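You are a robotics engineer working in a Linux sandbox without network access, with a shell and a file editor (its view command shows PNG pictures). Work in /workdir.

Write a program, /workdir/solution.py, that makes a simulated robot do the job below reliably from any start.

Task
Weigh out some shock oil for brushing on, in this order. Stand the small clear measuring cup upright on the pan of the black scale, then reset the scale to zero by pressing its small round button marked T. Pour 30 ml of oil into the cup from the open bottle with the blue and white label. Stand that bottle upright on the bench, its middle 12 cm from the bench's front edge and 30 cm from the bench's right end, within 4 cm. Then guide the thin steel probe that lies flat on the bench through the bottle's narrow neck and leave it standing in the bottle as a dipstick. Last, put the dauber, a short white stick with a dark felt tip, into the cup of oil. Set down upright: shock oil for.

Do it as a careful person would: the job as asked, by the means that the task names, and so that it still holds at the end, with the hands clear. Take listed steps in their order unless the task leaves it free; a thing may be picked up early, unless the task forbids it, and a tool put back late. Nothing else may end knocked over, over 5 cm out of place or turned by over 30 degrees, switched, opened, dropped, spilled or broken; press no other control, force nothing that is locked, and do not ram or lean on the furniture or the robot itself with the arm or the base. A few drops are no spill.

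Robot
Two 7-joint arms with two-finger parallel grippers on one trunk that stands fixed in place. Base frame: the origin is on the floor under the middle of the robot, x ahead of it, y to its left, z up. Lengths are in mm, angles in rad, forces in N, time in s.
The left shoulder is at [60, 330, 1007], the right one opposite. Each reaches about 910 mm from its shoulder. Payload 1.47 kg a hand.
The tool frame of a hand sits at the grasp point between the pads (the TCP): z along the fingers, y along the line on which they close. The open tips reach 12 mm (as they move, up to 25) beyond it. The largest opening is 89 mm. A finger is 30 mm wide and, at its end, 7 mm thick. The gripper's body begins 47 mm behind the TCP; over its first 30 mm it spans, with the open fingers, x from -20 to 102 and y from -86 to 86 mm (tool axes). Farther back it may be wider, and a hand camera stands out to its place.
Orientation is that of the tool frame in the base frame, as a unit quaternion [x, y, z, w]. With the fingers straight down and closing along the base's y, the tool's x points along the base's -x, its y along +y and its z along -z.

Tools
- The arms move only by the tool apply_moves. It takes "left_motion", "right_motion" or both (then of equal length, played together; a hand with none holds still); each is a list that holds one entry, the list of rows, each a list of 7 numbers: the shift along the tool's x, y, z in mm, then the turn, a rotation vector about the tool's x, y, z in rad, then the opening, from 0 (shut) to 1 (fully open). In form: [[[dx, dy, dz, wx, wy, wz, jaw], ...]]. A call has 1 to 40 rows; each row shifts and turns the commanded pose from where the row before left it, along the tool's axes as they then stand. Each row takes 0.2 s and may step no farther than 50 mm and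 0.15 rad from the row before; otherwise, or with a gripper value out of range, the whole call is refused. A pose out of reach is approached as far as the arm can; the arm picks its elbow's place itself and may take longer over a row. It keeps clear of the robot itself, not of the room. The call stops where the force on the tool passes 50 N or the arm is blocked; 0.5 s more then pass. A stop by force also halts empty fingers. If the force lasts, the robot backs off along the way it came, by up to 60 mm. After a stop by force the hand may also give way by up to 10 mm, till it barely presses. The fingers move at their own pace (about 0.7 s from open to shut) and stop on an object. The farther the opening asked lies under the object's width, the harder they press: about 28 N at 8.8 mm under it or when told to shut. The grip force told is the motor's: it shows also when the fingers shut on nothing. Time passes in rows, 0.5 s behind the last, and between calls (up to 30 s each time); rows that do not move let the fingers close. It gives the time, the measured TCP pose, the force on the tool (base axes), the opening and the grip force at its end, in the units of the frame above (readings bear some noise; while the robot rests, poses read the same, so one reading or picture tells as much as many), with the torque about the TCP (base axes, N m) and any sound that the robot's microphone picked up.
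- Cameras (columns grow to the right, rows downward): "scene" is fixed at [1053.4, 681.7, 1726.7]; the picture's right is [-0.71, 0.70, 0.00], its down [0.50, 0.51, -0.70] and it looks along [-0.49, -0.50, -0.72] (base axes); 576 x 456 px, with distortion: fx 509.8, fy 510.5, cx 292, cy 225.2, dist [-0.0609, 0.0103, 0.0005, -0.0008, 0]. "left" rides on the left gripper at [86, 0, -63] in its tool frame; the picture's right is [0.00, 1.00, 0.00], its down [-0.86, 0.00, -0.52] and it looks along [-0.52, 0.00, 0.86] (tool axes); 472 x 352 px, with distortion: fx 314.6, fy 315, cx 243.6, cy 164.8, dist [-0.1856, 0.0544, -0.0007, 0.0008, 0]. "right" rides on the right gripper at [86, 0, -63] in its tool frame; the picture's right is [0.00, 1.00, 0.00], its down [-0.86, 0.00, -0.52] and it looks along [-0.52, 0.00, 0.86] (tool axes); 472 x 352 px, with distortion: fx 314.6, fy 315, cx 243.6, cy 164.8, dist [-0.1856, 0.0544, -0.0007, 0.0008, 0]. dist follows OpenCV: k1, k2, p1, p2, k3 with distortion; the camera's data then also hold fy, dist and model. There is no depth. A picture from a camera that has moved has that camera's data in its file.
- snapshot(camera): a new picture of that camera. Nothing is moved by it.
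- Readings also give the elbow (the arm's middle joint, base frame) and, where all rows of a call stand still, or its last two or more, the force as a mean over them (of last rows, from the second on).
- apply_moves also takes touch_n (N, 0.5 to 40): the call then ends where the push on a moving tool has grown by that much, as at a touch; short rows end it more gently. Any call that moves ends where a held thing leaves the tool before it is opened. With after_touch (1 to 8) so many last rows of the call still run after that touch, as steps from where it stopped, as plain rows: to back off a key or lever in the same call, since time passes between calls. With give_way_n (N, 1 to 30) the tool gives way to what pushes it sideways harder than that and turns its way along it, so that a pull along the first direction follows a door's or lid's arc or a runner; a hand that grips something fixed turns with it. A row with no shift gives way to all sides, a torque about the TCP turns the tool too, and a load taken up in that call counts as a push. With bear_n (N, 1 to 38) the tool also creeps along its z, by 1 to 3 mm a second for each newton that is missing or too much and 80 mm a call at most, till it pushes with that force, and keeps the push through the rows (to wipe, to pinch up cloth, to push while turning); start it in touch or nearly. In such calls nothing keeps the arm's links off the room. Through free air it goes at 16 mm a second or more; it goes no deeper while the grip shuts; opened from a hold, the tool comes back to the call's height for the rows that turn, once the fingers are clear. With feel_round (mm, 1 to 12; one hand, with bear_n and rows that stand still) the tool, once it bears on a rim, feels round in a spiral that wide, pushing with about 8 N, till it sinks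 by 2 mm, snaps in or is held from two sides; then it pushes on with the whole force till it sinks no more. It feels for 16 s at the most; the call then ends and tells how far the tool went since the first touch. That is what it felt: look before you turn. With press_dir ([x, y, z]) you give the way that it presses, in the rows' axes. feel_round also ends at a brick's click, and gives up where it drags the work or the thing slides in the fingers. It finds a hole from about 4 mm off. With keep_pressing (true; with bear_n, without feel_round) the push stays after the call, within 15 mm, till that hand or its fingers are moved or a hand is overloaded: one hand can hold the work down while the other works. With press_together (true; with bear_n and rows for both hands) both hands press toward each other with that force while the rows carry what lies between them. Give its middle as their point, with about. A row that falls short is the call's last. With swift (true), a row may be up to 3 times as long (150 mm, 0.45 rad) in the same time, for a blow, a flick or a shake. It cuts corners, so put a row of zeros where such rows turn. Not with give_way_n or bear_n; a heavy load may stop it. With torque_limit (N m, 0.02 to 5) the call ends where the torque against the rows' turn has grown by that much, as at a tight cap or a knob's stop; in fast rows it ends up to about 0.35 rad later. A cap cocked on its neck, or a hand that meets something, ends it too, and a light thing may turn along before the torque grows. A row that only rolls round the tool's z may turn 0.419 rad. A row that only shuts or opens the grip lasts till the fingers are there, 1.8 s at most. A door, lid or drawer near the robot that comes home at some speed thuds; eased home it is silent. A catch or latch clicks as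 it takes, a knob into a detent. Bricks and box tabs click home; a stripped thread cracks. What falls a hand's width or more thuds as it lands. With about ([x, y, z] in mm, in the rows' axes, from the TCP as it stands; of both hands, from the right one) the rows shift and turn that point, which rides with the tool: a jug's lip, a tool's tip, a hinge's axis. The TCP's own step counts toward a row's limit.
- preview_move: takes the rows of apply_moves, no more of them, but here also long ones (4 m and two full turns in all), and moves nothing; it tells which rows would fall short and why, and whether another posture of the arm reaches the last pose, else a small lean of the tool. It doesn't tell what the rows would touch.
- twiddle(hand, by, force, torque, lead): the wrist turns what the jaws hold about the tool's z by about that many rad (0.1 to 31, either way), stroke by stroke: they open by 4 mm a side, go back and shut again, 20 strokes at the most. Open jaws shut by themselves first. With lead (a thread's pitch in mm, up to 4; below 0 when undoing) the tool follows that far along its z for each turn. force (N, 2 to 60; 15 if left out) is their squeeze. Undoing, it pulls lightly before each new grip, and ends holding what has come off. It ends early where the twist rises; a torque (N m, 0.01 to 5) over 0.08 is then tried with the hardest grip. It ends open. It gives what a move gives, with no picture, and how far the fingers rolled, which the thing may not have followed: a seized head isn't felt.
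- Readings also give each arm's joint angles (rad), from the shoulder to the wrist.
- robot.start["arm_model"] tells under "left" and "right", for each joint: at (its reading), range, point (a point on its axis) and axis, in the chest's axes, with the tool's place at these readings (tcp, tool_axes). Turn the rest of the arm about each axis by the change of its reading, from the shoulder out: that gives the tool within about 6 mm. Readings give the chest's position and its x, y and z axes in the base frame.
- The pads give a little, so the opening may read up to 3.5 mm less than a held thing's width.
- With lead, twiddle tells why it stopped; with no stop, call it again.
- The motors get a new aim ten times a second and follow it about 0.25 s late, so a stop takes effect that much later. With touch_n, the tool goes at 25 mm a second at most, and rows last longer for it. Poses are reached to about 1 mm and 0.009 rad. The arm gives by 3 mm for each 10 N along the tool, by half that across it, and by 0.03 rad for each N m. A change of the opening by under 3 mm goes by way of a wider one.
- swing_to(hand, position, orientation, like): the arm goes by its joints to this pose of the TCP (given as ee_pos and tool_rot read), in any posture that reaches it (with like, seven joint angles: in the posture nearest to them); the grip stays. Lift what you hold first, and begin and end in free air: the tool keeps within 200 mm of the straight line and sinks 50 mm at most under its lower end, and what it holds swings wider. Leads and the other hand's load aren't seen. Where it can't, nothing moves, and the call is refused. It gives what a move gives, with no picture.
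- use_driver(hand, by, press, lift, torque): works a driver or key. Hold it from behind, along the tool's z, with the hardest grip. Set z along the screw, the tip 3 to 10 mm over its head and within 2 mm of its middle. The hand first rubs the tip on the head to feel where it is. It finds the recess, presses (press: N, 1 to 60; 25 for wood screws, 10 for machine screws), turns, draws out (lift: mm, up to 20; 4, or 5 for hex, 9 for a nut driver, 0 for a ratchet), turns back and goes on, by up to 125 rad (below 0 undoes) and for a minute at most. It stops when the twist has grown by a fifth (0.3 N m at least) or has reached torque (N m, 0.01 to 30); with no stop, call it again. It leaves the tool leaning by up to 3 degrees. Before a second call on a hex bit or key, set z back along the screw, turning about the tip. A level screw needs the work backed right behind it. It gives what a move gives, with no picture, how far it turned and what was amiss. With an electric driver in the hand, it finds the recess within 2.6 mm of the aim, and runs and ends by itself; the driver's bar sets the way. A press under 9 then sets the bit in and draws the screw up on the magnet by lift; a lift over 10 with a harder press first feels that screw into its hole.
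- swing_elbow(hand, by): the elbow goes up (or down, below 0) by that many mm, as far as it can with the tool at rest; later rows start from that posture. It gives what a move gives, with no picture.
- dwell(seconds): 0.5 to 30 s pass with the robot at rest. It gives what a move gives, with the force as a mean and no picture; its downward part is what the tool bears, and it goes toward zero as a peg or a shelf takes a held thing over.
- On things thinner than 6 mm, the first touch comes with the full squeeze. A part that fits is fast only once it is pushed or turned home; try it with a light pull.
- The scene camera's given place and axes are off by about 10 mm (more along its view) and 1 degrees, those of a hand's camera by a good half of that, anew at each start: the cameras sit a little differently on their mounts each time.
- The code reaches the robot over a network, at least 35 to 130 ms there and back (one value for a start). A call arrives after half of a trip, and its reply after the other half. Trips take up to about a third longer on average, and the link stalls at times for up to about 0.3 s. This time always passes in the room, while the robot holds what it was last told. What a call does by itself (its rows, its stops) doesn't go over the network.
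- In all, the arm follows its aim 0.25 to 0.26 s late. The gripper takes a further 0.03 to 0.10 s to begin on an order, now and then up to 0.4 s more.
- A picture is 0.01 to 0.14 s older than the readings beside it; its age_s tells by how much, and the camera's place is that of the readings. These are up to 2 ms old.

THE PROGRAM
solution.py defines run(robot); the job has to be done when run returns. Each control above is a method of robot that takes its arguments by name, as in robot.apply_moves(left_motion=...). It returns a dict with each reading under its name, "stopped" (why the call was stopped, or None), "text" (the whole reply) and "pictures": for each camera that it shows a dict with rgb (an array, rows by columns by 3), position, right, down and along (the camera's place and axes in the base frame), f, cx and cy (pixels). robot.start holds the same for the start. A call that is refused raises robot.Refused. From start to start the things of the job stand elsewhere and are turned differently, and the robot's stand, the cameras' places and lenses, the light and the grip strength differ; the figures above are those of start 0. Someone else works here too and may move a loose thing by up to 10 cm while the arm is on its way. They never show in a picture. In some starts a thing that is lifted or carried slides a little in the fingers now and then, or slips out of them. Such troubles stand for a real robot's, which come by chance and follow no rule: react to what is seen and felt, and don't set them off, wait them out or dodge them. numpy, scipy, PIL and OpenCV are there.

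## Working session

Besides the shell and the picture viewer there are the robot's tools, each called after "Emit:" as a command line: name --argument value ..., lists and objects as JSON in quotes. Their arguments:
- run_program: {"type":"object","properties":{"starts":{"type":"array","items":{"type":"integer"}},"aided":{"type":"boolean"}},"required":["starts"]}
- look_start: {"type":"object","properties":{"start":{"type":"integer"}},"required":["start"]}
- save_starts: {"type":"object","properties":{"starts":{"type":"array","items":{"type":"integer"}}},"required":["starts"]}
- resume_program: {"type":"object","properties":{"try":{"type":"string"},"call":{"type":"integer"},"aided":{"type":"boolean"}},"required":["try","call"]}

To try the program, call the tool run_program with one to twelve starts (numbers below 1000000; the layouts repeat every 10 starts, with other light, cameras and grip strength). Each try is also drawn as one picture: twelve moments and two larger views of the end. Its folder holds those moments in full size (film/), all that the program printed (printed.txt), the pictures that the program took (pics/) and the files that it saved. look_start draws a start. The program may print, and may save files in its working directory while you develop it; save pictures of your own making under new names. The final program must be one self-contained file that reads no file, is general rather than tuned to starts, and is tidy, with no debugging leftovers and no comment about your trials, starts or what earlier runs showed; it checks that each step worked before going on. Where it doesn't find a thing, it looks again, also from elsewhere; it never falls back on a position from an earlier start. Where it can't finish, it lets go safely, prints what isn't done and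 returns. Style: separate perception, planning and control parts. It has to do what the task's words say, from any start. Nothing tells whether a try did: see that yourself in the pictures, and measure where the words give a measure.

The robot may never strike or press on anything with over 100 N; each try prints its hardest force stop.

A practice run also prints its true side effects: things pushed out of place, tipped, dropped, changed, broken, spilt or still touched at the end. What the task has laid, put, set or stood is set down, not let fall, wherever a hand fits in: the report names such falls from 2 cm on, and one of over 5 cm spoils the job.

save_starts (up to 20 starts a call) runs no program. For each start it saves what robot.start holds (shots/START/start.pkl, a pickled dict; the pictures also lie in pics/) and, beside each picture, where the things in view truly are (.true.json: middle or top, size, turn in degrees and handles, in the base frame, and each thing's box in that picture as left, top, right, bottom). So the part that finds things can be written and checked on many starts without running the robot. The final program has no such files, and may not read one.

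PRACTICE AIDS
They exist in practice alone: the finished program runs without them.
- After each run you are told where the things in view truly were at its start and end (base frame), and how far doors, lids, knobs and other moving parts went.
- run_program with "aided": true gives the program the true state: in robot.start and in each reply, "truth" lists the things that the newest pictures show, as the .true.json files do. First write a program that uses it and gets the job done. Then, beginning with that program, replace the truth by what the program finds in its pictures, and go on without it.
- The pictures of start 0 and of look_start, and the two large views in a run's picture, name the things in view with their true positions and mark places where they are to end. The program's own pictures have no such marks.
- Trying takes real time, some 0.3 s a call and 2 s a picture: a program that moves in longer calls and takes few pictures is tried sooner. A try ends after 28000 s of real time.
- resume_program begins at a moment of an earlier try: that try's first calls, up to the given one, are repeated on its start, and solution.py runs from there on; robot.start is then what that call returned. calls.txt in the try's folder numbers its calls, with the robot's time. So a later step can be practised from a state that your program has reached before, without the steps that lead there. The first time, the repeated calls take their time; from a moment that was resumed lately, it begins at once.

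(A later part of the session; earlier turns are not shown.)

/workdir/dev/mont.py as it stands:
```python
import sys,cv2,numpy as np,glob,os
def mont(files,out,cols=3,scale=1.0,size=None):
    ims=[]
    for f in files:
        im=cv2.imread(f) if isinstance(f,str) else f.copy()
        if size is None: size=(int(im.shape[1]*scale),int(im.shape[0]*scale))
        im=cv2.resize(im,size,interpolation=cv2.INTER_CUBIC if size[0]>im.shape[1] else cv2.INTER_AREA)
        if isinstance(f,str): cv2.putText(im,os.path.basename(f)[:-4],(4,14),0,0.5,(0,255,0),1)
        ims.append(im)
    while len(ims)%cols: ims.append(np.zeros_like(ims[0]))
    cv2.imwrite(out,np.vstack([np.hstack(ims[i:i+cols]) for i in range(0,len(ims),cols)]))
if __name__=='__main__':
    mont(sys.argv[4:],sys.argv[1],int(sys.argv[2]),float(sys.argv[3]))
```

```bash
cd /workdir/dev; cat src/32_steps.py src/40_control.py
```

```text
# ======================================================================================
# Planning: travel, looks, grasps, set-downs and the pour
# ======================================================================================

@dataclass
class Swing:
    """A move by the joints."""
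    pose: np.ndarray
    joints: np.ndarray


def plan_travel(mover, joints, start, way, may_swing=True):
    """Ways and swings that bring the arm to the beginning of `way`, able to go along it, or None."""
    goal = way.corners[0]

    def leads_on(approach):
        onward = approach and mover.follow(approach.joints, approach.corners[-1], way.corners)
        return onward and onward.slack > 0.2

    def detours(*counts):
        for count in counts:
            yield from itertools.product(itertools.islice(mover.ways_out(joints, start), count),
                                         itertools.islice(mover.ways_out(way.first_joints, goal), count))

    direct = mover.route(joints, start, goal)
    straight = [direct] if leads_on(direct) else None
    if straight and np.abs(direct.joints - way.first_joints).max() < 0.45:
        return straight
    if mover.load and mover.load.stays_upright():
        return None if way.pour else straight  # a pour is sure to be clear only in its own posture
    for rise, descent in detours(1, 4, 16) if may_swing else ():
        if mover.can_swing(rise.joints, descent.joints):
            return [rise, Swing(descent.corners[0], descent.joints), replace(way, corners=[goal])]
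    for rise, descent in () if straight else detours(3):
        if leads_on(glide := mover.glide(rise, descent)):
            return [rise, glide, replace(way, corners=[goal])]
    return straight


@dataclass(frozen=True)
class Look:
    """A wish for a picture. Angles are degrees; the yaw counts from the arm's own direction."""
    yaw: float
    pitch: float
    distance: float
    roll: float = 0.0
    spot: tuple = (0.0, -0.15)  # where the target is to show: tangents to the right and down


def plan_looks(mover, camera, target, wish, spread):
    """Places from which `camera` sees the points `target + spread`, the nearest to `wish` first."""
    outward = bearing(target - mover.chain.shoulder)
    changes = itertools.product((0, -15, 15, -30, 30, -50, 50), (0, 12, -10, 25), (0, 35, 70, 120))
    for yaw, pitch, farther in sorted(changes, key=lambda change: np.abs(change) @ [1, 1.1, 0.45]):
        axes = tool_axes(outward + np.radians(wish.yaw + yaw), *np.radians([wish.pitch + pitch, wish.roll]))
        sight = carry(camera, (wish.distance + farther) * unit([*wish.spot, 1]))
        pose = make_pose(target - axes @ sight, axes)
        if mover.sees(carry(pose, camera[:3, 3]), target + spread):
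            yield from mover.easy_ways([pose], least=22)


@dataclass(frozen=True)
class Grip:
    """How a thing is taken."""
    height: float       # on the thing's axis
    pad: tuple          # the point of the tool frame that is put there
    pitches: tuple      # degrees by which the fingers point towards the thing's foot, the best first
    gap: float          # for the approach
    opening: float      # asked for while holding
    width: float        # that the fingers read while holding
    release: float      # opening that sets the thing free
    short: float = 0.0  # the hand stops this much too high and feels for the bench from there
    lean: float = 0.0   # the thing is set down leaning away from the hand, which keeps the wrist high
    roll: float = 0.0   # of the hand about a lying thing's axis, which lets the arm reach farther


STANDING_GRIPS = {
    CUP: Grip(47, (0, 0, 0), (65, 75, 55, 85), 76, 42, 47.5, 70),
    BOTTLE: Grip(39, (0, 0, 0), (27, 35, 45), 80, 20, 34.7, 70),
    DAUBER: Grip(60, (-7, 0, 18.5), (68, 58, 78, 48), 50, 0, 10.5, 30),
}
LYING_GRIPS = {
    CUP: Grip(40, (0, 0, 12), (35, 45), 76, 41, 46, 70),
    BOTTLE: Grip(50, (0, 0, 15), (27, 35), 66, 20, 34.7, 66),
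    DAUBER: Grip(60, (-9, 0, 19), (0,), 36, 0, 10.5, 30, short=5, lean=0.24),
    PROBE: Grip(122, (0, 0, 22), (0,), 34, 0, 6.7, 30, short=5),
}
# These serve only to move a lying thing to a better place. The dauber can also be taken by its felt for that.
TURNING_GRIPS = {thing: [replace(grip, pitches=(0, -25, 25, -45), short=2.2 * grip.short)]
                 for thing, grip in LYING_GRIPS.items()}
TURNING_GRIPS[DAUBER] += [Grip(7, (0, 0, 15), (0, -25, 25, -45), 40, 10, 21.5, 40, short=13, roll=roll)
                          for roll in (0, 0.25, -0.25)]
LIFT = 45.0  # how far a thing is raised before it is carried off


def grip_for(thing, pose):
    return (STANDING_GRIPS if is_upright(pose) else LYING_GRIPS)[thing]


def best_first(rated):
    return [choice for _, choice in sorted(rated, key=rating_of)]


def approach_start(grasp, room):
    """Where the hand waits, above all things, before it goes down to `grasp`."""
    dip = min(np.pi / 2, np.arcsin(-np.clip(grasp[2, 2], -1, 1)) + np.radians(25))
    rise = room.top + BOTTLE.height + 50 - grasp[2, 3]
    return shifted(grasp, max(rise, 50) * (UP - heading(bearing(grasp[:3, 2])) / np.tan(dip)))


def grasp_pose(grip, pose, yaw, degrees):
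    """For a standing thing `yaw` is that of the hand; for a lying one it tells how far askew the hand is."""
    axes = tool_axes(grip.roll, np.radians(degrees))
    axes = turn(yaw * UP) @ (axes if is_upright(pose) else pose[:3, :3] @ axes)
    return make_pose(carry(pose, grip.height * UP) - axes @ grip.pad, axes)


def plan_grasps(mover, thing, grip, plan_onward):
    """Clear ways down to grasps, the best first, from which the arm can go on as `plan_onward` wants."""
    pose = mover.room.things[thing]
    reaching = mover.but(gap=grip.gap, clutter=0, skip=(thing,))
    if is_upright(pose):
        outward = bearing(pose[:3, 3] - mover.chain.shoulder)
        yaws = [(outward + aside, 0.15 * aside ** 2) for aside in np.radians(np.arange(-105, 106, 15))]
    else:
        yaws = [(askew, 2 * abs(askew)) for askew in np.radians([0, -4, 4, -8, 8])]
    rated = []
    for rank, pitch in enumerate(grip.pitches):
        held = centred(np.linalg.inv(grasp_pose(grip, pose, yaws[0][0], pitch)) @ pose)
        loaded = mover.but(gap=grip.width, load=Load(thing, grip, held, pose), skip=(thing,))
        onward = plan_onward(loaded)[:8]
        for yaw, against in yaws if onward else ():
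            grasp = shifted(grasp_pose(grip, pose, yaw, pitch), grip.short * UP)
            start = approach_start(grasp, mover.room)
            ways = reaching.easy_ways([start, grasp], least=4)
            if not ways and not is_upright(pose):
                ways = reaching.easy_ways([part_way(start, grasp, 0.55), grasp], least=4)
            for way in ways:
                cost = 0.12 * rank + against + 0.2 * abs(way.joints[2]) - way.merit - onward[0].slack
                rated.append((cost, (way, loaded, onward)))
    for way, loaded, onward in best_first(rated):
        lifted = shifted(way.corners[-1], LIFT * UP)
        lift = loaded.follow(way.joints, way.corners[-1], [lifted])
        if lift and any(plan_travel(loaded, lift.joints, lifted, each) for each in onward):
            yield way


def centred(pose):
    """A thing's pose in the tool frame once the pads have closed on it: its axis lies midway between them."""
    axis = unit(pose[:3, 2] * [1, 0, 1])
    return make_pose(pose[:3, 3] * [1, 0, 1], np.column_stack([np.cross([0, -1, 0], axis), [0, -1, 0], axis]))


def upright(load, foot, yaw):
    """Tool pose that holds the load upright on `foot`, with the hand turned to `yaw`."""
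    pose = load.tool_pose(np.eye(4))
    pose = make_pose(np.zeros(3), turn(-load.grip.lean * pose[:3, 1])) @ pose
    return make_pose(foot, turn((yaw - tool_yaw(pose)) * UP)) @ pose


def plan_set_downs(mover, foot, hover, into=()):
    """Clear ways on which the load goes down by `hover` to `foot` and the hand withdraws, the best first."""
    outward = bearing(foot - mover.chain.shoulder)
    level_hand = abs(mover.load.pose[2, 2]) < 0.25
    favoured = -1.3 * np.sign(mover.chain.shoulder[1]) if level_hand else 0  # a level hand comes from the side
    below = mover.but(load=None, gap=mover.load.grip.release, clutter=0, skip=mover.skip + into)
    rated = []
    for aside in np.radians(np.arange(-90, 91, 15)):
        goal = upright(mover.load, foot, outward + aside)
        for way in below.easy_ways([shifted(goal, hover * UP), goal, withdrawn(goal, mover.room)], least=4):
            rated.append((0.3 * (aside - favoured) ** 2 - way.merit, way))
    return best_first(rated)


def plan_lay_downs(mover):
    """Clear ways down to where the load can lie well apart, with its top rather towards the arm, the best first."""
    room, load = mover.room, mover.load
    others = np.array([pose[:3, 3] for thing, pose in room.things.items() if thing is not load.thing])
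    rated = []
    for aside, spin in itertools.product((190, 260, 330, 400), np.radians([0, -40, 40, -80, 80])):
        spot = carry(room.scale, [35, np.sign(mover.chain.shoulder[1]) * aside, 0])
        place = [*spot[:2], bearing(mover.chain.shoulder - spot) + spin]
        goal = load.tool_pose(lying(room, load.thing, np.array([place]))[0])
        space = min(np.linalg.norm(others - spot, axis=1).min(), 160)
        corners = [shifted(goal, LIFT * UP), goal, withdrawn(goal, room)]
        for way in mover.but(clutter=-CLUTTER_HEIGHT).easy_ways(corners, least=4):
            rated.append((0.3 * spin ** 2 - space / 50 - way.slack, way))
    return best_first(rated)


def withdrawn(pose, room):
    """Where the open hand goes when it has let go at `pose`."""
    return shifted(pose, -60 * pose[:3, 2]) if pose[2, 2] > -0.2 else approach_start(pose, room)


def plan_presses(mover, button):
    """Clear ways on which the shut fingers come straight down to just above `button`, the best first."""
    outward = bearing(button - mover.chain.shoulder)
    rated = []
    for aside in np.radians(np.arange(-60, 61, 15)):
        close = make_pose(button + (finger_reach(0) + 5) * UP, tool_axes(outward + aside, np.pi / 2))
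        for way in mover.but(gap=0, clutter=0).easy_ways([shifted(close, 70 * UP), close], least=4):
            rated.append((0.15 * aside ** 2 - way.merit, way))
    return best_first(rated)


@dataclass(frozen=True)
class Pour:
    """The bottle tilts towards `azimuth`, from an upright pose with the hand turned to `yaw`."""
    azimuth: float
    yaw: float

    STEEPEST = 98.0  # degrees of tilt

    def pose(self, load, cup, degrees):
        """Tool pose that holds the bottle's lip over the cup's middle by the time the oil runs."""
        tilt, forward = np.radians(degrees), heading(self.azimuth)
        above = np.interp(degrees, (0, 20, 40, 55, 70, 85, 100), (92, 80, 63, 45, 29, 19, 13))
        short = np.interp(degrees, (0, 20, 40, 55, 70, 100), (58, 42, 25, 10, 1, 0))
        lip = cup[:3, 3] + (CUP.height + above) * UP - short * forward
        standing = upright(load, -BOTTLE.height * UP - BOTTLE.radius(BOTTLE.height) * forward, self.yaw)
        return make_pose(lip, turn(tilt * np.cross(UP, forward))) @ standing

    def sweep(self, load, cup, first=0.0, last=STEEPEST, step=8.0):
        count = int(np.ceil(abs(last - first) / step)) + 1
        return [self.pose(load, cup, degrees) for degrees in np.linspace(first, last, count)]


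def plan_pours(mover, plan_watching, joints):
    """Clear ways through a whole pour for an arm that comes from `joints`, the best first.

    Each leaves the other hand places, as `plan_watching` finds them, from which it can read the scale.
    """
    cup, pouring = mover.room.things[CUP], mover.but(into=(CUP,), clutter=10)
    outward = bearing(cup[:3, 3] - mover.chain.shoulder)
    inward = -np.sign(mover.chain.shoulder[1])
    rated = []
    for aside, across in itertools.product(np.radians(np.arange(-6, 59, 8)), np.radians(np.arange(35, 76, 10))):
        pour = Pour(outward + inward * (aside + across), outward + inward * aside)
        sweep = pour.sweep(mover.load, cup)
        onset = pouring.follow(joints, mover.chain.forward(joints)[0], sweep[:1])
        way = onset and pouring.follow(onset.joints, sweep[0], sweep, least=7)
        if way and min(onset.slack, way.slack) > 0.25:
            looks = list(itertools.islice(plan_watching(Cloud(mover.swept(onset.joints, sweep))), 5))
            twist = max(abs(onset.joints[4]), abs(way.joints[4]))  # of the forearm
            if looks:
                rated.append((0.15 * twist ** 2 - 0.1 * len(looks) - way.merit, replace(way, pour=pour)))
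    return best_first(rated)


def plan_likely_pours(mover, plan_watching):
    """The best few pours for a hand that comes from straight ahead, and for one that comes from its own side."""
    cup = mover.room.things[CUP][:3, 3]
    yaws = bearing(cup - mover.chain.shoulder) - np.sign(mover.chain.shoulder[1]) * np.radians([0, 70])
    poses = [upright(mover.load, cup + 60 * (UP - heading(yaw)), yaw) for yaw in yaws]
    return [way for pose in poses for joints in mover.chain.easy_postures(pose)[:1]
            for way in plan_pours(mover, plan_watching, joints)[:4]]


# ======================================================================================
# Control: one arm
# ======================================================================================

class Arm:
    """One arm: its readings, its commanded pose and its moves."""

    def __init__(self, robot, side, readings):
        self.robot, self.side, self.readings = robot, side, readings
        chest = make_pose(readings["chest position"], np.array(readings["chest axes"]).T)
        self.chain = Chain(readings["arm_model"][side], chest)
        self.camera = np.linalg.inv(self.pose) @ View(readings["pictures"][side]).pose  # in the tool frame
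        self.mount = np.zeros(6)
        self.balance = white_balance(readings["pictures"][side])
        self.aim = self.pose
        self.opening = FULL_GAP
        self.load = None

    @property
    def pose(self):
        rotation = Rotation.from_quat(self.readings[self.side + "_tool_rot"]).as_matrix()
        return make_pose(self.readings[self.side + "_ee_pos"], rotation)

    @property
    def joints(self):
        return np.array(self.readings[self.side + "_joint angles"])

    @property
    def gap(self):
        return self.readings[self.side + "_finger_gap"]

    def balls(self):
        hand = hand_balls(round(self.gap))
        return np.vstack([np.c_[carry(self.pose, hand[:, :3]), hand[:, 3]], self.chain.balls(self.joints)])

    def is_at(self, pose, distance=6.0, angle=0.04):
        return (np.linalg.norm(self.pose[:3, 3] - pose[:3, 3]) < distance
                and np.linalg.norm(turn_between(self.pose, pose)) < angle)

    def play(self, poses, **options):
        """One row for each pose. Returns why the arm stopped early, or None."""
        for first in range(0, len(poses), 40):
            some = poses[first:first + 40]
            rows = [[*(start[:3, :3].T @ (goal - start)[:3, 3]).tolist(), *turn_between(start, goal).tolist(),
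                     self.opening / FULL_GAP] for start, goal in zip([self.aim] + some, some)]
            reply = self.robot.apply_moves(**{self.side + "_motion": [rows]}, **options)
            self.aim = some[-1]
            self.readings.update(reply)
            if reply["stopped"] or not self.is_at(self.aim):
                self.aim = self.pose
                return reply["stopped"] or "it fell short"
        return None

    def move(self, *goals, step=45.0, angle=0.14, **options):
        """Straight moves through `goals`, with a gentle start and end."""
        poses, start = [], self.aim
        for goal in goals:
            poses += steps_between(start, goal, step, angle)
            start = goal
        first, before_last = poses[0], ([self.aim] + poses)[-2]
        poses[-1:] = [part_way(before_last, poses[-1], 0.7), poses[-1], poses[-1]]
        if len(poses) > 3:
            poses.insert(0, part_way(self.aim, first, 0.3))
        self.pass_through(poses, **options)

    def pass_through(self, poses, **options):
        stop = self.play(poses, **options)
        if stop:
            raise Trouble(f"the {self.side} arm stopped: {stop}")

    def rise(self, height):
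        """Go up by `height`, or as far as the arm can."""
        if height > 1:
            self.play(steps_between(self.aim, shifted(self.aim, height * UP), 12, 1))

    def take(self, leg):
        """Follow a planned way or swing; False if a swing does not come off."""
        if isinstance(leg, Swing):
            return self.swing(leg.pose, leg.joints)
        self.move(*leg.corners, **({"step": 32, "angle": 0.1} if self.load else {}))
        return True

    def trim(self, goal, tolerance=0.8):
        """Take out what the arm's friction left of the way to `goal`."""
        for _ in range(2):
            error = goal[:3, 3] - self.pose[:3, 3]
            if not tolerance < np.linalg.norm(error) < 6:
                break
            self.play([shifted(self.aim, 0.7 * error)])

    def touch(self, direction, distance, force=2.5, step=1.0):
        """Creep along `direction`; True if something was met within `distance`."""
        goal = shifted(self.aim, distance * direction)
        return self.play(steps_between(self.aim, goal, step, 1), touch_n=force) is not None

    def swing(self, pose, joints):
        """Move by the joints; False if the robot declines, or takes another posture."""
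        try:
            reply = self.robot.swing_to(hand=self.side, position=pose[:3, 3].tolist(), like=joints.tolist(),
                                        orientation=Rotation.from_matrix(pose[:3, :3]).as_quat().tolist())
        except self.robot.Refused:
            return False
        self.readings.update(reply)
        self.aim = pose if self.is_at(pose) else self.pose
        if reply["stopped"]:
            raise Trouble(f"the {self.side} arm stopped: {reply['stopped']}")
        return self.is_at(pose) and np.abs(self.joints - joints).max() < 0.6

    def set_opening(self, opening):
        self.opening = float(opening)
        self.play([self.aim])

    def check_grip(self):
        if abs(self.gap - self.load.grip.width) > 2 + 0.06 * self.load.grip.width:
            raise Trouble(f"the {self.load.thing.name} is not held well")

    def wait(self, seconds):
        self.readings.update(self.robot.dwell(seconds=seconds))
```

```bash
cd /workdir/dev; cat src/50_skills.py src/60_job.py; cat mk.sh
```

```text
# ======================================================================================
# Control: skills that join perception, planning and the arms
# ======================================================================================

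CALIBRATION_LOOKS = (
    Look(0, 32, 290), Look(25, 35, 250, 50, (0.25, -0.2)), Look(-25, 35, 250, -50, (-0.25, -0.2)),
    Look(0, 8, 270, 0, (0.3, -0.35)), Look(0, 58, 245, 0, (0.0, 0.25)), Look(-35, 25, 260, 20, (-0.4, -0.25)),
    Look(35, 25, 260, -20, (0.4, -0.1)), Look(15, 15, 260, 35), Look(-15, 15, 260, -35))
SURVEY_LOOKS = (Look(0, 25, 340), Look(35, 25, 320), Look(-35, 35, 340))
SURVEY_PLACES = ((100, 440, 0), (100, 230, 0), (60, -330, 0))  # in the scale's frame; the last is by the corner
DISPLAY_LOOKS = (Look(15, 20, 210, 0, (0.0, 0.08)), Look(35, 28, 230, 0, (0.0, 0)), Look(-5, 28, 230, 0, (0.0, 0.08)))
DISPLAY_CORNERS = np.array([[x, y, 0] for x in (-14, 14) for y in (-32, 0, 32)])


class Worker:
    """The robot at the bench."""

    def __init__(self, robot):
        self.robot = robot
        self.readings = dict(robot.start)
        self.arms = [Arm(robot, side, self.readings) for side in HANDS]
        self.room = Room()
        self.tare = 0  # grams that the scale leaves out
        self.oil = 0   # grams in the cup, as last read

    # ---- getting about

    def other(self, arm):
        return self.arms[1 - self.arms.index(arm)]

    def nearest(self, point):
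        return min(self.arms, key=lambda arm: np.linalg.norm(point - arm.chain.shoulder))

    def mover(self, arm):
        other = self.other(arm)
        resting = Mover(other.chain, self.room, None, other.gap, other.load, 0).balls(other.pose, other.joints)
        gap = arm.gap if arm.load else max(arm.gap, arm.opening)
        return Mover(arm.chain, self.room, Cloud(resting), gap, arm.load, self.room.clutter)

    def travel(self, arm, ways, purpose):
        """Go to the beginning of the first of `ways` that can be reached, and return that way."""
        for way in itertools.islice(ways, 12):
            for may_swing in (True, False):
                legs = plan_travel(self.mover(arm), arm.joints, arm.aim, way, may_swing)
                if legs is None:
                    break
                if all(arm.take(leg) for leg in legs):
                    return way
        raise Trouble(f"the {arm.side} arm has no clear way to {purpose}")

    def park(self):
        """Bring the empty hands to their rests, high above the bench's front edge."""
        for arm in sorted(self.arms, key=lambda arm: -arm.pose[2, 3]):
            outside = np.sign(arm.chain.shoulder[1]) * 50
            rests = [make_pose([*arm.chain.shoulder[:2] + [ahead, outside], self.room.top + 260], tool_axes(0, 1.0))
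                     for ahead in (360, 420)]
            if not arm.load and not any(arm.is_at(rest, 20) for rest in rests):
                mover = self.mover(arm)
                self.travel(arm, (way for rest in rests for way in mover.easy_ways([rest], least=20)), "its rest")

    # ---- looking

    def view(self, arm):
        picture = self.robot.snapshot(camera=arm.side)["pictures"][arm.side]
        return View(picture, arm.mount, arm.balance).behind(np.vstack([each.balls() for each in self.arms]))

    def look(self, arm, target, wish, spread=np.zeros((1, 3)), **changes):
        arm.opening = FULL_GAP
        self.travel(arm, plan_looks(self.mover(arm).but(**changes), arm.camera, target, wish, spread), "a look")
        return self.view(arm)

    def first_views(self):
        """The pictures at hand, then others for which the hands only turn where they are."""
        yield from (View(self.readings["pictures"][name]) for name in ("right", "left", "scene"))
        for inwards, arm in itertools.product((0.0, 0.5), self.arms):
            arm.move(make_pose(arm.aim[:3, 3], tool_axes(-inwards * np.sign(arm.chain.shoulder[1]), 0.7)))
            yield self.view(arm)

    def find_scale(self):
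        """Find the scale; its display, seen from several sides, also tells how each hand's camera really sits."""
        lowest_hand = min(arm.pose[2, 3] for arm in self.arms)
        sightings = (find_display(view, (lowest_hand - 500, lowest_hand - 80)) for view in self.first_views())
        sighting = next(filter(None, sightings), None)
        if sighting is None:
            raise Trouble("the scale was not found")
        self.room.scale = sighting.frame
        frames = []
        for arm in reversed(self.arms):
            self.park()
            frames.append(self.calibrate(arm))
        self.room.scale = part_way(*frames, 0.5)

    def calibrate(self, arm):
        sightings = []
        for wish in CALIBRATION_LOOKS:
            height = self.room.scale[2, 3]
            sighting = find_display(self.look(arm, self.room.scale[:3, 3], wish), (height - 120, height + 80))
            sightings += [sighting] if sighting else []
            if len(sightings) >= 3:
                self.room.scale, mount, misfit = fit_scale(sightings, self.room.scale)
                if len(sightings) >= 6 and misfit < 0.6:
                    arm.mount = mount
                    return self.room.scale
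        raise Trouble(f"the {arm.side} camera could not be checked against the scale")

    def survey(self):
        """Look over the bench, from other sides too if need be, and note where the things are."""
        room, views, found = self.room, [], {}
        room.clutter = BOTTLE.height
        for wish, leniency in zip(SURVEY_LOOKS, (1.0, 0.9, 0.8)):
            views += [self.look(self.nearest(target), target, wish) for target in carry(room.scale, SURVEY_PLACES)]
            if room.bench is None:
                room.bench = find_bench(views[-1], room)
            views.append(self.look_at_scale(self.arms[1]))
            burden = self.tare + read_scale(views[-1], room.scale)
            self.park()
            if burden > 3:
                views.append(self.look_at_scale(self.arms[0]))
                self.park()
            grams = {CUP: burden, DAUBER: burden - CUP_GRAMS - self.oil}
            for thing in (thing for thing in THINGS if thing not in found):
                pose = find_thing(thing, views, room, found, grams.get(thing, 0), leniency)
                if pose is not None:
                    found[thing] = room.things[thing] = pose
            if len(found) == len(THINGS) and room.bench is not None:
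                room.clutter = CLUTTER_HEIGHT
                return
        missing = next((thing.name for thing in THINGS if thing not in found), "corner of the bench")
        raise Trouble(f"the {missing} was not found")

    def plan_watching(self, arm, swept):
        """Places from which `arm` sees the scale's display while the other arm moves through the `swept` space."""
        mover = self.mover(arm).but(other=swept, gap=FULL_GAP)
        return plan_looks(mover, arm.camera, self.room.scale[:3, 3], DISPLAY_LOOKS[0], DISPLAY_CORNERS)

    def look_at_scale(self, arm, **changes):
        """A view in which the display can be read. The scale's place is corrected if it has been moved."""
        for wish in DISPLAY_LOOKS:
            view = self.look(arm, self.room.scale[:3, 3], wish, DISPLAY_CORNERS, **changes)
            if read_scale(view, self.room.scale) is not None:
                return view
            sighting = find_display(view, self.room.scale[2, 3] + np.array([-30, 30]))
            if sighting:
                level = shifted(sighting.frame, (self.room.scale - sighting.frame)[2, 3] * UP)
                self.room.scale = fit_scale([sighting], level, view.mount)[0]
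        raise Trouble("the scale's display cannot be read")

    def confirm(self, thing, views):
        """Make sure that a thing is where it is thought to be, and measure its pose anew."""
        before, pose = self.room.things[thing], track_thing(thing, views, self.room, self.room.things[thing])
        if pose is None or np.linalg.norm(pose[:3, 3] - before[:3, 3]) > 12:
            raise Trouble(f"the {thing.name} is not where it was")
        self.room.things[thing] = pose

    def confirm_seated(self, thing, views):
        """Make sure that the probe stands in the bottle, or the dauber in the cup."""
        holder = SEATS[thing][0]
        self.room.things.pop(thing)
        self.confirm(holder, views)
        pose = find_seated(thing, views, self.room.things)
        if pose is None:
            raise Trouble(f"the {thing.name} does not show in the {holder.name}")
        self.room.things[thing] = pose

    # ---- handling

    def pick(self, thing, plan_onward):
        """Take a thing and lift it, in a grasp that suits what `plan_onward` wants next. Returns the arm."""
        pose = self.room.things[thing]
        arm, grip = self.nearest(pose[:3, 3]), grip_for(thing, pose)
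        if not is_upright(pose) and not any(plan_grasps(self.mover(arm), thing, grip, plan_onward)):
            self.lay_apart(arm, thing)
        self.take_up(arm, thing, grip, plan_onward)
        return arm

    def lay_apart(self, arm, thing):
        """Move a thing that lies awkwardly to where it can be taken well."""
        mover, grips = self.mover(arm), TURNING_GRIPS[thing]
        grip = next((grip for grip in grips if any(plan_grasps(mover, thing, grip, plan_lay_downs))), grips[0])
        self.take_up(arm, thing, grip, plan_lay_downs)
        arm.load.origin = self.bring(arm, plan_lay_downs).corners[1] @ arm.load.pose
        self.put_back(arm)

    def take_up(self, arm, thing, grip, plan_onward):
        arm.opening = grip.gap
        way = self.travel(arm, plan_grasps(self.mover(arm), thing, grip, plan_onward), f"the {thing.name}")
        self.reach_for(arm, thing, grip, *way.corners)
        if grip.short:
            if not arm.touch(-UP, grip.short + 7):
                raise Trouble(f"the fingers did not meet the bench beside the {thing.name}")
            above_bench = shifted(arm.pose, 1.0 * UP)
            arm.move(above_bench)
            arm.trim(above_bench, 0.5)
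        arm.set_opening(grip.opening)
        held = centred(np.linalg.inv(arm.pose) @ self.room.things.pop(thing))
        arm.load = Load(thing, grip, held, arm.pose @ held)
        arm.check_grip()
        arm.move(shifted(arm.aim, LIFT * UP), step=15)
        self.check_load(arm, [self.view(arm)] if thing in (CUP, BOTTLE) else [])

    def reach_for(self, arm, thing, grip, start, grasp):
        """Go down to `grasp` in stages, and follow what the hand's camera shows at each."""
        planned = carry(self.room.things[thing], grip.height * UP)
        for share in (0.55, 1, 1):
            self.confirm(thing, [self.view(arm)])
            shift = carry(self.room.things[thing], grip.height * UP) - planned
            goal = shifted(part_way(start, grasp, share), shift)
            if share < 1:
                arm.move(goal, step=25)
            elif not arm.is_at(goal, 1.5):
                arm.move(goal, step=10, touch_n=6)

    def check_load(self, arm, views):
        """Make sure that the load is still well held, and measure in the views how it sits."""
        arm.check_grip()
        load = arm.load
        pose = track_held(load.thing, views, arm.pose, load.pose) if views else load.pose
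        if pose is None:
            raise Trouble(f"the {load.thing.name} does not show in the fingers")
        load.pose = pose
        if load.slide() > 14:
            raise Trouble(f"the {load.thing.name} has slid in the fingers")

    def bring(self, arm, plan):
        """Carry the load to the beginning of the best way that `plan` gives, and return that way."""
        way = self.travel(arm, plan(self.mover(arm)), f"the place for the {arm.load.thing.name}")
        arm.check_grip()
        return way

    def stand(self, arm, foot, hover=7.0):
        """Lower the load, by feel for the last stretch, until it stands on `foot`."""
        above = upright(arm.load, foot + hover * UP, tool_yaw(arm.aim))
        arm.move(above, step=10, touch_n=3)
        arm.trim(above)
        if not arm.touch(-UP, hover + 10):
            raise Trouble(f"the {arm.load.thing.name} met nothing to stand on")
        arm.check_grip()

    def let_go(self, arm):
        load, arm.load = arm.load, None
        self.room.things[load.thing] = arm.pose @ load.pose
        arm.set_opening(load.grip.release)
        arm.move(withdrawn(arm.aim, self.room), step=15)

    def free_hands(self):
        """After a mishap: put back what is held, and lift the hands clear of all things."""
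        for arm in self.arms:
            if arm.load and arm.gap > arm.opening + 1.5:
                self.put_back(arm)
            elif arm.load:
                arm.load = None
                arm.set_opening(0.9 * FULL_GAP)
            arm.rise(self.room.top + BOTTLE.height + 50 - arm.pose[2, 3])

    def put_back(self, arm):
        load = arm.load
        goal = load.tool_pose(load.origin)
        if np.linalg.norm((goal - arm.pose)[:2, 3]) > 15 or np.linalg.norm(turn_between(arm.pose, goal)) > 0.4:
            mover = self.mover(arm).but(clutter=-CLUTTER_HEIGHT)
            arm.rise(next((rise for rise in range(0, 130, 10)
                           if mover.clearance(shifted(arm.pose, rise * UP), None) > 12), 0))
            self.bring(arm, lambda mover: mover.easy_ways([shifted(goal, LIFT * UP)], least=4))
        arm.move(shifted(goal, max(0, arm.pose[2, 3] - goal[2, 3]) * UP), step=5, angle=0.05)
        arm.touch(-UP, arm.pose[2, 3] - goal[2, 3] + 15, step=1.5)
        self.let_go(arm)


# ======================================================================================
# The job
# ======================================================================================

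OIL_GRAMS = 30 * 0.97         # 30 ml of silicone shock oil
BOTTLE_PLACE = (120, 300, 0)  # from the bench's front edge and from its right end
NECK_LOOKS = (Look(-15, 30, 200), Look(20, 30, 200))
CUP_LOOK = Look(15, 10, 230)
MOST_MISHAPS = 10
MOST_REPEATS = 3              # of one and the same mishap


class Job(Worker):

    def __init__(self, robot):
        super().__init__(robot)
        self.calibrated = self.zeroed = False

    def steps_left(self):
        """The steps that are not done, in their order, by what is known of the room."""
        room = self.room

        def stands(thing, frame, reach, place=(0, 0, 0)):
            pose = room.things.get(thing)
            return (pose is not None and frame is not None and is_upright(pose)
                    and np.linalg.norm((pose[:3, 3] - carry(frame, place))[:2]) < reach)

        steps = ((self.stand_cup_on_pan, stands(CUP, room.scale, 30, PAN)),
                 (self.reset_scale, self.zeroed),
                 (self.pour_oil, self.has_enough_oil()),
                 (self.stand_bottle, stands(BOTTLE, room.bench, 25, BOTTLE_PLACE)),
                 (self.stand_probe_in_bottle, stands(PROBE, room.things.get(BOTTLE), 45)),
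                 (self.put_dauber_in_cup, stands(DAUBER, room.things.get(CUP), 14)))
        return [step for step, done in steps if not done]

    def has_enough_oil(self):
        return self.oil > OIL_GRAMS - 2

    def work(self):
        """Do the steps that are left; each ends with a check of its outcome."""
        if not self.calibrated:
            self.find_scale()
            self.calibrated = True
        self.survey()
        while steps := self.steps_left():
            steps[0]()
            if steps[0] in self.steps_left():
                raise Trouble(f"this step did not work: {describe(steps[0])}")
            self.park()

    def wind_up(self):
        if self.room.scale is not None:
            self.free_hands()
            self.park()

    def stand_cup_on_pan(self):
        pan = carry(self.room.scale, PAN)
        plan = functools.partial(plan_set_downs, foot=pan, hover=30)
        arm = self.pick(CUP, plan)
        self.bring(arm, plan)
        self.check_load(arm, [self.view(arm)])
        self.stand(arm, pan)
        self.let_go(arm)
        self.zeroed = self.oil > 0
        self.park()
        self.confirm(CUP, [self.look_at_scale(self.nearest(carry(self.room.scale, TARE_BUTTON)))])

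    def reset_scale(self):
        button = carry(self.room.scale, TARE_BUTTON)
        arm = self.nearest(button)
        arm.opening = 0.0
        start, close = self.travel(arm, plan_presses(self.mover(arm), button), "the tare button").corners
        arm.move(close, step=20)
        arm.trim(close)
        self.tare = CUP_GRAMS
        pressed = arm.touch(-UP, 12, force=5)
        arm.move(start, step=20)
        view = self.look_at_scale(arm)
        self.confirm(CUP, [view])
        self.zeroed = pressed and read_scale(view, self.room.scale) == 0

    def pour_oil(self):
        if not is_upright(self.room.things[BOTTLE]):
            self.stand_bottle()
        watcher = self.other(self.nearest(self.room.things[BOTTLE][:3, 3]))
        watching = functools.partial(self.plan_watching, watcher)
        arm = self.pick(BOTTLE, lambda mover: plan_likely_pours(mover, watching))
        way = self.bring(arm, lambda mover: plan_pours(mover, watching, arm.joints))
        swept = Cloud(self.mover(arm).swept(arm.joints, way.corners))
        view = self.look_at_scale(watcher, other=swept)
        for _ in range(4):
            self.confirm(CUP, [view])
            self.check_load(arm, [self.view(arm), view])
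            self.tilt_bottle(arm, watcher, way.pour)
            arm.wait(1.5)
            view = self.view(watcher)
            if read_scale(view, self.room.scale) is None:
                view = self.look_at_scale(watcher, other=swept)
            self.oil = read_scale(view, self.room.scale)
            if self.has_enough_oil():
                break

    def tilt_bottle(self, arm, watcher, pour):
        """Tilt steadily until the scale shows enough oil or something is amiss, and come back upright."""
        cup, tilt = self.room.things[CUP], 60.0
        arm.move(*pour.sweep(arm.load, cup, 0, tilt))
        try:
            self.check_load(arm, [self.view(arm), self.view(watcher)])
            lip = carry(arm.load.pose, BOTTLE.height * UP)
            while tilt < min(pour.STEEPEST, 93 + 0.4 * self.oil):  # beyond this the oil is not reaching the scale
                views = [self.view(arm), self.view(watcher)]
                held = track_held(BOTTLE, views, arm.pose, arm.load.pose)
                grams = read_scale(views[1], self.room.scale)
                if held is None or np.linalg.norm(carry(held, BOTTLE.height * UP) - lip) > 8 or grams is None:
                    break
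                self.oil = grams
                if grams + 1 > OIL_GRAMS - 0.5:  # about a gram is still on its way
                    break
                tilt += 2.0 if grams == 0 and tilt < 72 else 1.0 if grams < 15 else 0.6
                arm.pass_through([pour.pose(arm.load, cup, tilt)])
        finally:
            arm.move(*pour.sweep(arm.load, cup, tilt, 0, 6)[1:])

    def stand_bottle(self):
        place = carry(self.room.bench, BOTTLE_PLACE)
        plan = functools.partial(plan_set_downs, foot=place, hover=45)
        arm = next((arm for arm in self.arms if arm.load), None) or self.pick(BOTTLE, plan)
        self.bring(arm, plan)
        self.check_load(arm, [self.view(arm)])
        self.stand(arm, place)
        self.let_go(arm)
        self.confirm(BOTTLE, [self.view(arm)])

    def stand_probe_in_bottle(self):
        def inside(height):
            return self.room.things[BOTTLE][:3, 3] + (3 + height) * UP

        plan = functools.partial(plan_set_downs, foot=inside(0), hover=125, into=(BOTTLE,))
        arm = self.pick(PROBE, plan)
        watcher = self.other(arm)
        self.bring(arm, plan)
        spread = np.outer([-30, 0, 50], UP)
        views = [self.look(watcher, inside(110), wish, spread, skip=(BOTTLE,)) for wish in reversed(NECK_LOOKS)]
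        self.confirm(BOTTLE, views)
        self.check_load(arm, views)
        for height in (BOTTLE.height + 5, BOTTLE.height - 23):
            goal = upright(arm.load, inside(height), tool_yaw(arm.aim))
            arm.move(goal, step=4, touch_n=2.5)
            arm.trim(goal)
        self.stand(arm, inside(0))
        self.let_go(arm)
        self.confirm_seated(PROBE, [self.view(watcher)])

    def put_dauber_in_cup(self):
        def inside(height):
            return self.room.things[CUP][:3, 3] + (2 + height) * UP

        plan = functools.partial(plan_set_downs, foot=inside(0), hover=70, into=(CUP,))
        arm = self.pick(DAUBER, plan)
        watcher = self.other(arm)
        self.bring(arm, plan)
        view = self.look(watcher, inside(50), CUP_LOOK, np.outer([-40, 0, 50], UP), skip=(CUP,))
        self.confirm(CUP, [view])
        self.check_load(arm, [view, self.view(arm)])
        arm.move(upright(arm.load, inside(CUP.height + 10), tool_yaw(arm.aim)), step=10)
        self.stand(arm, inside(0))
        self.let_go(arm)
        self.park()
        view = self.look_at_scale(watcher)
        self.confirm_seated(DAUBER, [view])
        if read_scale(view, self.room.scale) < self.oil + 3:
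            raise Trouble("the dauber's weight does not show on the scale")


def describe(step):
    return step.__name__.replace("_", " ")


def run(robot):
    job, mishaps = Job(robot), []
    for _ in range(MOST_MISHAPS + 2):
        try:
            job.wind_up()
            if len(mishaps) <= MOST_MISHAPS and all(mishaps.count(each) < MOST_REPEATS for each in mishaps):
                job.work()
            break
        except (Trouble, robot.Refused) as trouble:
            mishaps.append(str(trouble))
            print(f"Mishap: {trouble}.")
    left = job.steps_left()
    print(f"Not done: {', '.join(map(describe, left))}." if left else f"Done, with {job.oil} g of oil in the cup.")
#!/bin/bash
# mk.sh [drop steps...]
cd /workdir/dev; D=$(for a in "$@"; do printf '"%s",' $a; done)
cat src/*.py dbg.py | sed "s/^DROPS=\[\]/DROPS=[$D]/" > ../solution.py; python -m py_compile ../solution.py
```

```bash
cd /workdir/dev; cat t_chain.py; cat load.py; cat dbg.py; cat /tmp/chain1
```

```text
# the whole planning chain of the pour and of the bottle's set-down, on the logged layouts and on disturbed ones
from load import *
import sys
seed,N=int(sys.argv[1]),int(sys.argv[2]); rng=np.random.default_rng(seed)
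for run in sys.argv[3:]:
  log=getlog(run); i=next(i for i,e in enumerate(log) if 'pour_oil/pick' in (e[1] or ''))
  for n in range(N):
    w=rebuild(log,i-1); arm=w.arms[0]; watcher=w.arms[1]; grip=STANDING_GRIPS[BOTTLE]; arm.opening=grip.gap; slide=0; R=w.room
    if seed:
        d=np.array([*rng.uniform(-20,20,2),0]); R.scale=shifted(R.scale,d); R.bench=shifted(R.bench,d); R.things={t:shifted(p,d) for t,p in R.things.items()}
        while True:
            q=shifted(R.things[BOTTLE],rng.uniform(0,100)*heading(rng.uniform(0,7))); l=R.by_scale(q[:3,3])
            if l[1]>115 and -20<l[0]<250 and np.linalg.norm((q-R.things[DAUBER])[:2,3])>70: break
        R.things[BOTTLE]=q; slide=rng.uniform(-2,8)
    wt=functools.partial(w.plan_watching,watcher); plan=lambda m:plan_likely_pours(m,wt)
    m=w.mover(arm); t=time.time(); g=next(plan_grasps(m,BOTTLE,grip,plan),None); t=time.time()-t
    print(run,np.round(R.things[CUP][:2,3]),np.round(R.things[BOTTLE][:2,3]),'slide %.0f'%slide,end=' ')
    if not g: print('NO GRASP'); continue
    pose=R.things.pop(BOTTLE); held=centred(np.linalg.inv(shifted(g.corners[-1],slide*UP))@pose)
    m=m.but(gap=grip.width,load=Load(BOTTLE,grip,held,pose)); up=shifted(g.corners[-1],LIFT*UP); lift=m.follow(g.joints,g.corners[-1],[up])
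    ways=plan_pours(m,wt,lift.joints); ok=[(k,b,l) for k,b in enumerate(ways[:12]) if (l:=plan_travel(m,lift.joints,up,b))]
    print('grasp',yp(g.corners[-1]),'cl %.0f %.0fs'%(g.clearance,t),'pours',len(ways),'ok',len(ok),end=' ')
    if not ok: print('NO POUR'); continue
    k,b,legs=ok[0]; J=legs[-1].joints; L=list(w.plan_watching(watcher,Cloud(m.swept(J,b.corners))))
    on=m.but(into=(CUP,),clutter=10).follow(J,b.corners[0],b.corners+b.corners[::-1])
    sd=[1 for x in plan_set_downs(m,carry(R.bench,BOTTLE_PLACE),45)[:12] if on and plan_travel(m,on.joints,b.corners[0],x)]
    print('#%d'%k,np.round(np.degrees([b.pour.yaw,b.pour.azimuth])),'cl %.0f'%b.clearance,'slack',on and round(on.slack,2),'looks',len(L),'setdowns',len(sd),J[[2,4,5]],flush=True)
import glob,pickle,json,time,os
for _f in sorted(glob.glob('/workdir/dev/src/*.py')): exec(compile(open(_f).read(),_f,'exec'))
from mont import mont
np.set_printoptions(precision=2,suppress=True,linewidth=200)
rad=np.radians
def start(s): return pickle.load(open(f'/workdir/shots/{s}/start.pkl','rb'))
def truth0(s):
    th={}
    for c in ('scene','left','right'):
        for t in json.load(open(f'/workdir/shots/{s}/pics/000_{c}.true.json'))['things']: th[t['name']]=t
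    return th
def truth_room(s):
    th=truth0(s%10)
    r=Room(); b=th['bench front']['top']; r.bench=make_pose([b[0]-125,b[1]-600,860])
    r.scale=make_pose(np.array(th['kitchen scale pan']['top'])-PAN)
    for T,n in ((CUP,'measuring cup'),(BOTTLE,'shock oil bottle'),(DAUBER,'felt dauber')): r.things[T]=make_pose([*th[n]['centre'][:2],860])
    r.things[PROBE]=make_pose(np.array(th['steel probe']['centre'])+[75,0,-0.5],turn([0,-np.pi/2,0]))
    return r
def getlog(run):
    a,_,b=str(run).partition('.'); d=glob.glob(f'/workdir/runs/{int(a):03d}_'+(f'start{b}' if b else '*'))[0]
    log=pickle.load(open(d+'/log.pkl','rb'))
    for e in log[1:]:
        for p in e[3].get('pictures',{}).values(): p['rgb']=cv2.imdecode(p['rgb'],1)
    return log
def shots(run,has=''):
    for i,(n,st,k,r,info) in enumerate(getlog(run)):
        if n=='snapshot' and has in st:
            c=k['camera']; yield i,st,c,r['pictures'][c],info,{t['name']:t for t in r.get('truth',[])}
def label(rgb,txt):
    im=np.ascontiguousarray(np.clip(rgb,0,255).astype(np.uint8)[...,::-1]); cv2.putText(im,txt,(3,13),0,0.45,(0,255,0),1); return im
TH={t.name:t for t in (CUP,BOTTLE,DAUBER,PROBE)}
NAMES={CUP:'measuring cup',BOTTLE:'shock oil bottle',DAUBER:'felt dauber',PROBE:'steel probe'}
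def rebuild(log,i):
    """state after call i; room as at the last snapshot"""
    class R: start=log[0][3]
    w=Job(R); info=None
    for e in log[1:i+1]:
        if e[0]!='snapshot': w.readings.update(e[3])
        elif e[4]: info=e[4]
    w.room.scale=info['scale']; w.room.clutter=20; w.room.things={TH[n]:p for n,p in info['things'].items()}
    w.room.bench=info['bench']
    for a in w.arms:
        a.aim=a.pose; a.mount=info['mount'][a.side]; a.opening=a.gap
        if a.side in info['load']: n,p,o=info['load'][a.side]; a.load=Load(TH[n],grip_for(TH[n],o),p,o)
    return w
def yp(p): return (round(np.degrees(tool_yaw(p))),round(np.degrees(np.arcsin(-p[2,2]))))


import pickle, time, sys, traceback
np.set_printoptions(precision=1,suppress=True,linewidth=200)
rad=np.radians
NAMES={CUP:'measuring cup',BOTTLE:'shock oil bottle',DAUBER:'felt dauber',PROBE:'steel probe'}
DROPS=[]
class Spy:
    """logs every call"""
    def __init__(s,robot):
        s._r=robot; s.start=robot.start; s.Refused=robot.Refused; s.log=[('start',None,{},robot.start,{})]; s.truth={}; s.t=0; s.job=None; s.held=set(); s.notes=[]; s.dropped=set(); s.rng=np.random.default_rng(int(abs(robot.start["pictures"]["scene"]["position"][0])*10))
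        s._take(robot.start,'')
    def _take(s,r,st):
        held={NAMES[a.load.thing] for a in s.job.arms if a.load} if s.job else set()
        for t in r.get('truth',[]):
            n=t['name']; o=s.truth.get(n)
            if o and n in NAMES.values() and n not in held|s.held:
                d=np.subtract(t['centre'],o['centre'])
                if np.linalg.norm(d)>8: print('  [%d] JUMP'%len(s.log),n,d,st[:30],'hand',round(min(np.linalg.norm(a.pose[:3,3]-o['centre']) for a in s.job.arms)))
            s.truth[n]=t; s.held.discard(n)
        s.held|=held
        s.t=r.get('t',s.t)
    def __getattr__(s,name):
        f=getattr(s._r,name)
        def g(**k):
            if name=='apply_moves' and DROPS and s.job is not None and (r:=s.emulate(f,k)) is not None: pass
            else:
              try: r=f(**k)
              except s.Refused as e: print('  [%d] refused'%len(s.log),name,str(e)[:60]); s.notes.append((len(s.log),name,k,str(e))); raise
            fr=sys._getframe(1); st=[]
            while fr is not None and fr.f_code.co_name not in ('run','work'): st.append(fr.f_code.co_name); fr=fr.f_back
            st='/'.join(x for x in st[::-1] if x[0]!='<' and x not in ('play','pass_through','take'))
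            s._take(r,st)
            j=s.job; info={}
            if name=='snapshot' and j is not None and j.room.scale is not None:
                info=dict(mount={a.side:a.mount for a in j.arms},scale=j.room.scale,bench=j.room.bench,things={t.name:p for t,p in j.room.things.items()},
                  load={a.side:(a.load.thing.name,a.load.pose,a.load.origin) for a in j.arms if a.load},pose={a.side:a.pose for a in j.arms},gap={a.side:a.gap for a in j.arms},joints={a.side:a.joints for a in j.arms})
            q=dict(r)
            if 'pictures' in q: q['pictures']={c:{**p,'rgb':cv2.imencode('.jpg',p['rgb'],[cv2.IMWRITE_JPEG_QUALITY,98,cv2.IMWRITE_JPEG_SAMPLING_FACTOR,cv2.IMWRITE_JPEG_SAMPLING_FACTOR_444])[1]} for c,p in q['pictures'].items()}
            s.log.append((name,st,{a:b for a,b in k.items() if 'motion' not in a},q,info))
            if r.get('heard') and 'reset_scale' not in st: print('  [%d]'%(len(s.log)-1),'heard',r['heard'])
            return r
        return g
    def emulate(s,f,k):
        """practice only: open the fingers during a carry, to exercise the recovery"""
        fr=sys._getframe(1); st=[]
        while fr is not None: st.append(fr.f_code.co_name); fr=fr.f_back
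        arm=next((a for a in s.job.arms if a.load and a.side+'_motion' in k),None)
        step=next((x for x in DROPS if x in st),None)
        if arm is None or step is None or 'bring' not in st or 'put_back' in st or step in s.dropped: return None
        rows=k[arm.side+'_motion'][0]
        if len(rows)<5: return None
        s.dropped.add(step); n=int(s.rng.integers(1,len(rows)-3)); wide=min(1,(arm.gap+14)/89)
        rows=rows[:n]+[r[:6]+[wide] for r in rows[n:n+2]]
        f(**{arm.side+'_motion':[rows]}); r=dict(f(**{arm.side+'_motion':[[[0]*6+[arm.opening/89]]]}))
        print('  [%d] DROP'%len(s.log),step,n,np.round(r[arm.side+'_ee_pos'])); r['stopped']='emulated '+step
        return r
    def save(s):
        pickle.dump(s.log,open('log.pkl','wb')); pickle.dump(s.notes,open('notes.pkl','wb'))
SPY=None
def _err(what,thing,pose,tol):
    t=SPY.truth.get(NAMES[thing]) if 'truth' in SPY.start else None
    if t and pose is not None:
        e=carry(pose,thing.height/2*UP)-t['centre']; a=np.degrees(np.arccos(np.clip(pose[2,2],-1,1)))-t['tilt']
        if np.linalg.norm(e)>tol or (abs(a)>5 and thing is not PROBE): print('  [%d] err'%(len(SPY.log)-1),what,thing.name,e,round(a))
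def _wrap(cls,name,after):
    f=getattr(cls,name)
    def g(self,*a,**k):
        r=f(self,*a,**k); after(self,r,*a); return r
    g.__name__='<'+name; g.__code__=g.__code__.replace(co_name='<w>'); setattr(cls,name,g)
_wrap(Worker,'confirm',lambda w,r,thing,views:_err('confirm',thing,w.room.things[thing],4.5))
_ft=find_thing
def find_thing(thing,*a):
    r=_ft(thing,*a)
    _err('search',thing,r,6) if r is not None else print('  [%d] miss'%len(SPY.log),thing.name)
    return r
_wrap(Worker,'check_load',lambda w,r,arm,views:(_err('load',arm.load.thing,arm.pose@arm.load.pose,5.5), arm.load.slide()>4.5 and print('  [%d] slide'%len(SPY.log),arm.load.thing.name,round(arm.load.slide()))))
_ti=Trouble.__init__
def _ti2(self,*a): _ti(self,*a); print('  [%d] %s:'%(len(SPY.log)-1,SPY.log[-1][1]),end=' ')
Trouble.__init__=_ti2
_sl=Job.steps_left
Job.steps_left=lambda self:[s for s in _sl(self) if 'SHORT' not in DROPS or s.__name__ in ('stand_cup_on_pan','reset_scale','put_dauber_in_cup')]
_run=run; _init=Worker.__init__
def _init2(self,robot):
    _init(self,robot); robot.job=self
Worker.__init__=_init2
def run(robot):
    global SPY
    SPY=spy=Spy(robot)
    try: _run(spy)
    except Exception: print(traceback.format_exc()[-700:])
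    finally: spy.save(); print('t',round(spy.t),'calls',len(spy.log))
30.70 [634.  19.] [594. 260.] slide 1 grasp (-22, 27) cl 19 21s pours 21 ok 12 #0 [-38. -73.] cl 14 slack None looks 11 setdowns 0 [ 0.05 -0.74 -0.66]
30.70 [631.  14.] [546. 224.] slide -2 grasp (-57, 27) cl 19 22s pours 17 ok 12 #0 [ -87. -122.] cl 15 slack 1.0 looks 37 setdowns 6 [0.14 1.18 1.14]
30.70 [644.   3.] [614. 216.] slide 1 grasp (-57, 27) cl 19 24s pours 18 ok 12 #0 [ -87. -122.] cl 14 slack 1.0 looks 36 setdowns 6 [0.16 1.16 1.14]
30.71 [685.  35.] [650. 323.] slide 1 NO GRASP
30.71 [697.  41.] [697. 316.] slide 8 grasp (-1, 35) cl 18 28s pours 16 ok 12 #0 [-58. -93.] cl 12 slack 1.0 looks 6 setdowns 8 [ 1.42 -0.91  0.4 ]
30.71 [696.  51.] [667. 324.] slide 8 grasp (14, 27) cl 12 37s pours 4 ok 4 #0 [-42. -77.] cl 10 slack 1.0 looks 7 setdowns 6 [ 0.56 -1.17 -0.46]
30.62 [688. -17.] [825. 125.] slide 4 grasp (-15, 27) cl 19 26s pours 31 ok 12 #0 [-39. -94.] cl 9 slack 1.0 looks 5 setdowns 8 [ 0.57 -0.57 -0.41]
30.62 [704. -20.] [747. 165.] slide -1 grasp (-13, 27) cl 19 26s pours 36 ok 12 #0 [ -39. -104.] cl 13 slack 1.0 looks 11 setdowns 7 [ 0.5  -0.66 -0.37]
```

```bash
cd /workdir/dev; export OMP_NUM_THREADS=1 OPENBLAS_NUM_THREADS=1
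sed -e "s/^    sd=.*/    import pickle; mm=m.but(into=(CUP,),clutter=10); j=J; prev=b.corners[0]\n    print(); print('first',b.first_joints,'J',J)\n    for c in b.corners+b.corners[::-1]:\n        x=mm.follow(j,prev,[c]); print(x and (x.joints,round(x.slack,2)));\n        if not x: break\n        j=x.joints; prev=c\n    print(m.chain.low,m.chain.high); sys.exit()/" t_chain.py > t_chain3.py; python t_chain3.py 1 1 30.70
```

```text
30.70 [634.  19.] [594. 260.] slide 1 grasp (-22, 27) cl 19 22s pours 21 ok 12 
first [ 0.14  0.32  0.05  2.3  -0.74 -0.66  0.38] J [ 0.14  0.32  0.05  2.3  -0.74 -0.66  0.38]
(array([ 0.14,  0.32,  0.05,  2.3 , -0.74, -0.66,  0.38]), 1.0)
(array([ 0.13,  0.27,  0.06,  2.27, -0.84, -0.48,  0.42]), 1.0)
(array([ 0.03,  0.23,  0.18,  2.21, -1.05, -0.29,  0.58]), 1.0)
(array([-0.47,  0.26,  0.77,  2.18, -1.06, -0.02,  0.47]), 1.0)
(array([-0.53,  0.27,  0.89,  2.15, -0.96,  0.17,  0.33]), 1.0)
(array([-0.5 ,  0.28,  0.93,  2.1 , -0.92,  0.35,  0.26]), 1.0)
(array([-0.42,  0.31,  0.92,  2.03, -0.93,  0.54,  0.22]), 1.0)
(array([-0.33,  0.36,  0.9 ,  1.94, -0.96,  0.73,  0.2 ]), 1.0)
(array([-0.22,  0.41,  0.88,  1.84, -0.99,  0.92,  0.17]), 1.0)
(array([-0.12,  0.48,  0.85,  1.74, -1.03,  1.1 ,  0.13]), 1.0)
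(array([-0.01,  0.54,  0.81,  1.64, -1.06,  1.27,  0.08]), 1.0)
(array([ 0.09,  0.61,  0.77,  1.53, -1.1 ,  1.44,  0.02]), 1.0)
(array([ 0.2 ,  0.68,  0.73,  1.41, -1.14,  1.59, -0.05]), 1.0)
(array([ 0.3 ,  0.76,  0.68,  1.28, -1.19,  1.73, -0.13]), 1.0)
(array([ 0.3 ,  0.76,  0.68,  1.28, -1.19,  1.73, -0.13]), 1.0)
(array([ 0.2 ,  0.68,  0.73,  1.4 , -1.14,  1.59, -0.05]), 1.0)
(array([ 0.09,  0.61,  0.78,  1.52, -1.1 ,  1.44,  0.02]), 1.0)
(array([-0.01,  0.55,  0.82,  1.63, -1.06,  1.28,  0.08]), 1.0)
(array([-0.12,  0.48,  0.85,  1.73, -1.03,  1.11,  0.13]), 1.0)
(array([-0.23,  0.42,  0.89,  1.84, -1.  ,  0.93,  0.17]), 1.0)
(array([-0.33,  0.36,  0.92,  1.93, -0.97,  0.74,  0.2 ]), 1.0)
(array([-0.43,  0.31,  0.94,  2.02, -0.94,  0.55,  0.23]), 1.0)
(array([-0.51,  0.28,  0.95,  2.1 , -0.93,  0.36,  0.27]), 1.0)
(array([-0.54,  0.28,  0.91,  2.15, -0.97,  0.18,  0.34]), 1.0)
(array([-0.5 ,  0.27,  0.79,  2.18, -1.09, -0.01,  0.49]), 1.0)
None
[-3.05 -2.02 -3.05 -0.05 -3.05 -1.66 -3.05] [3.05 2.06 3.05 3.16 3.05 3.11 3.05]
```

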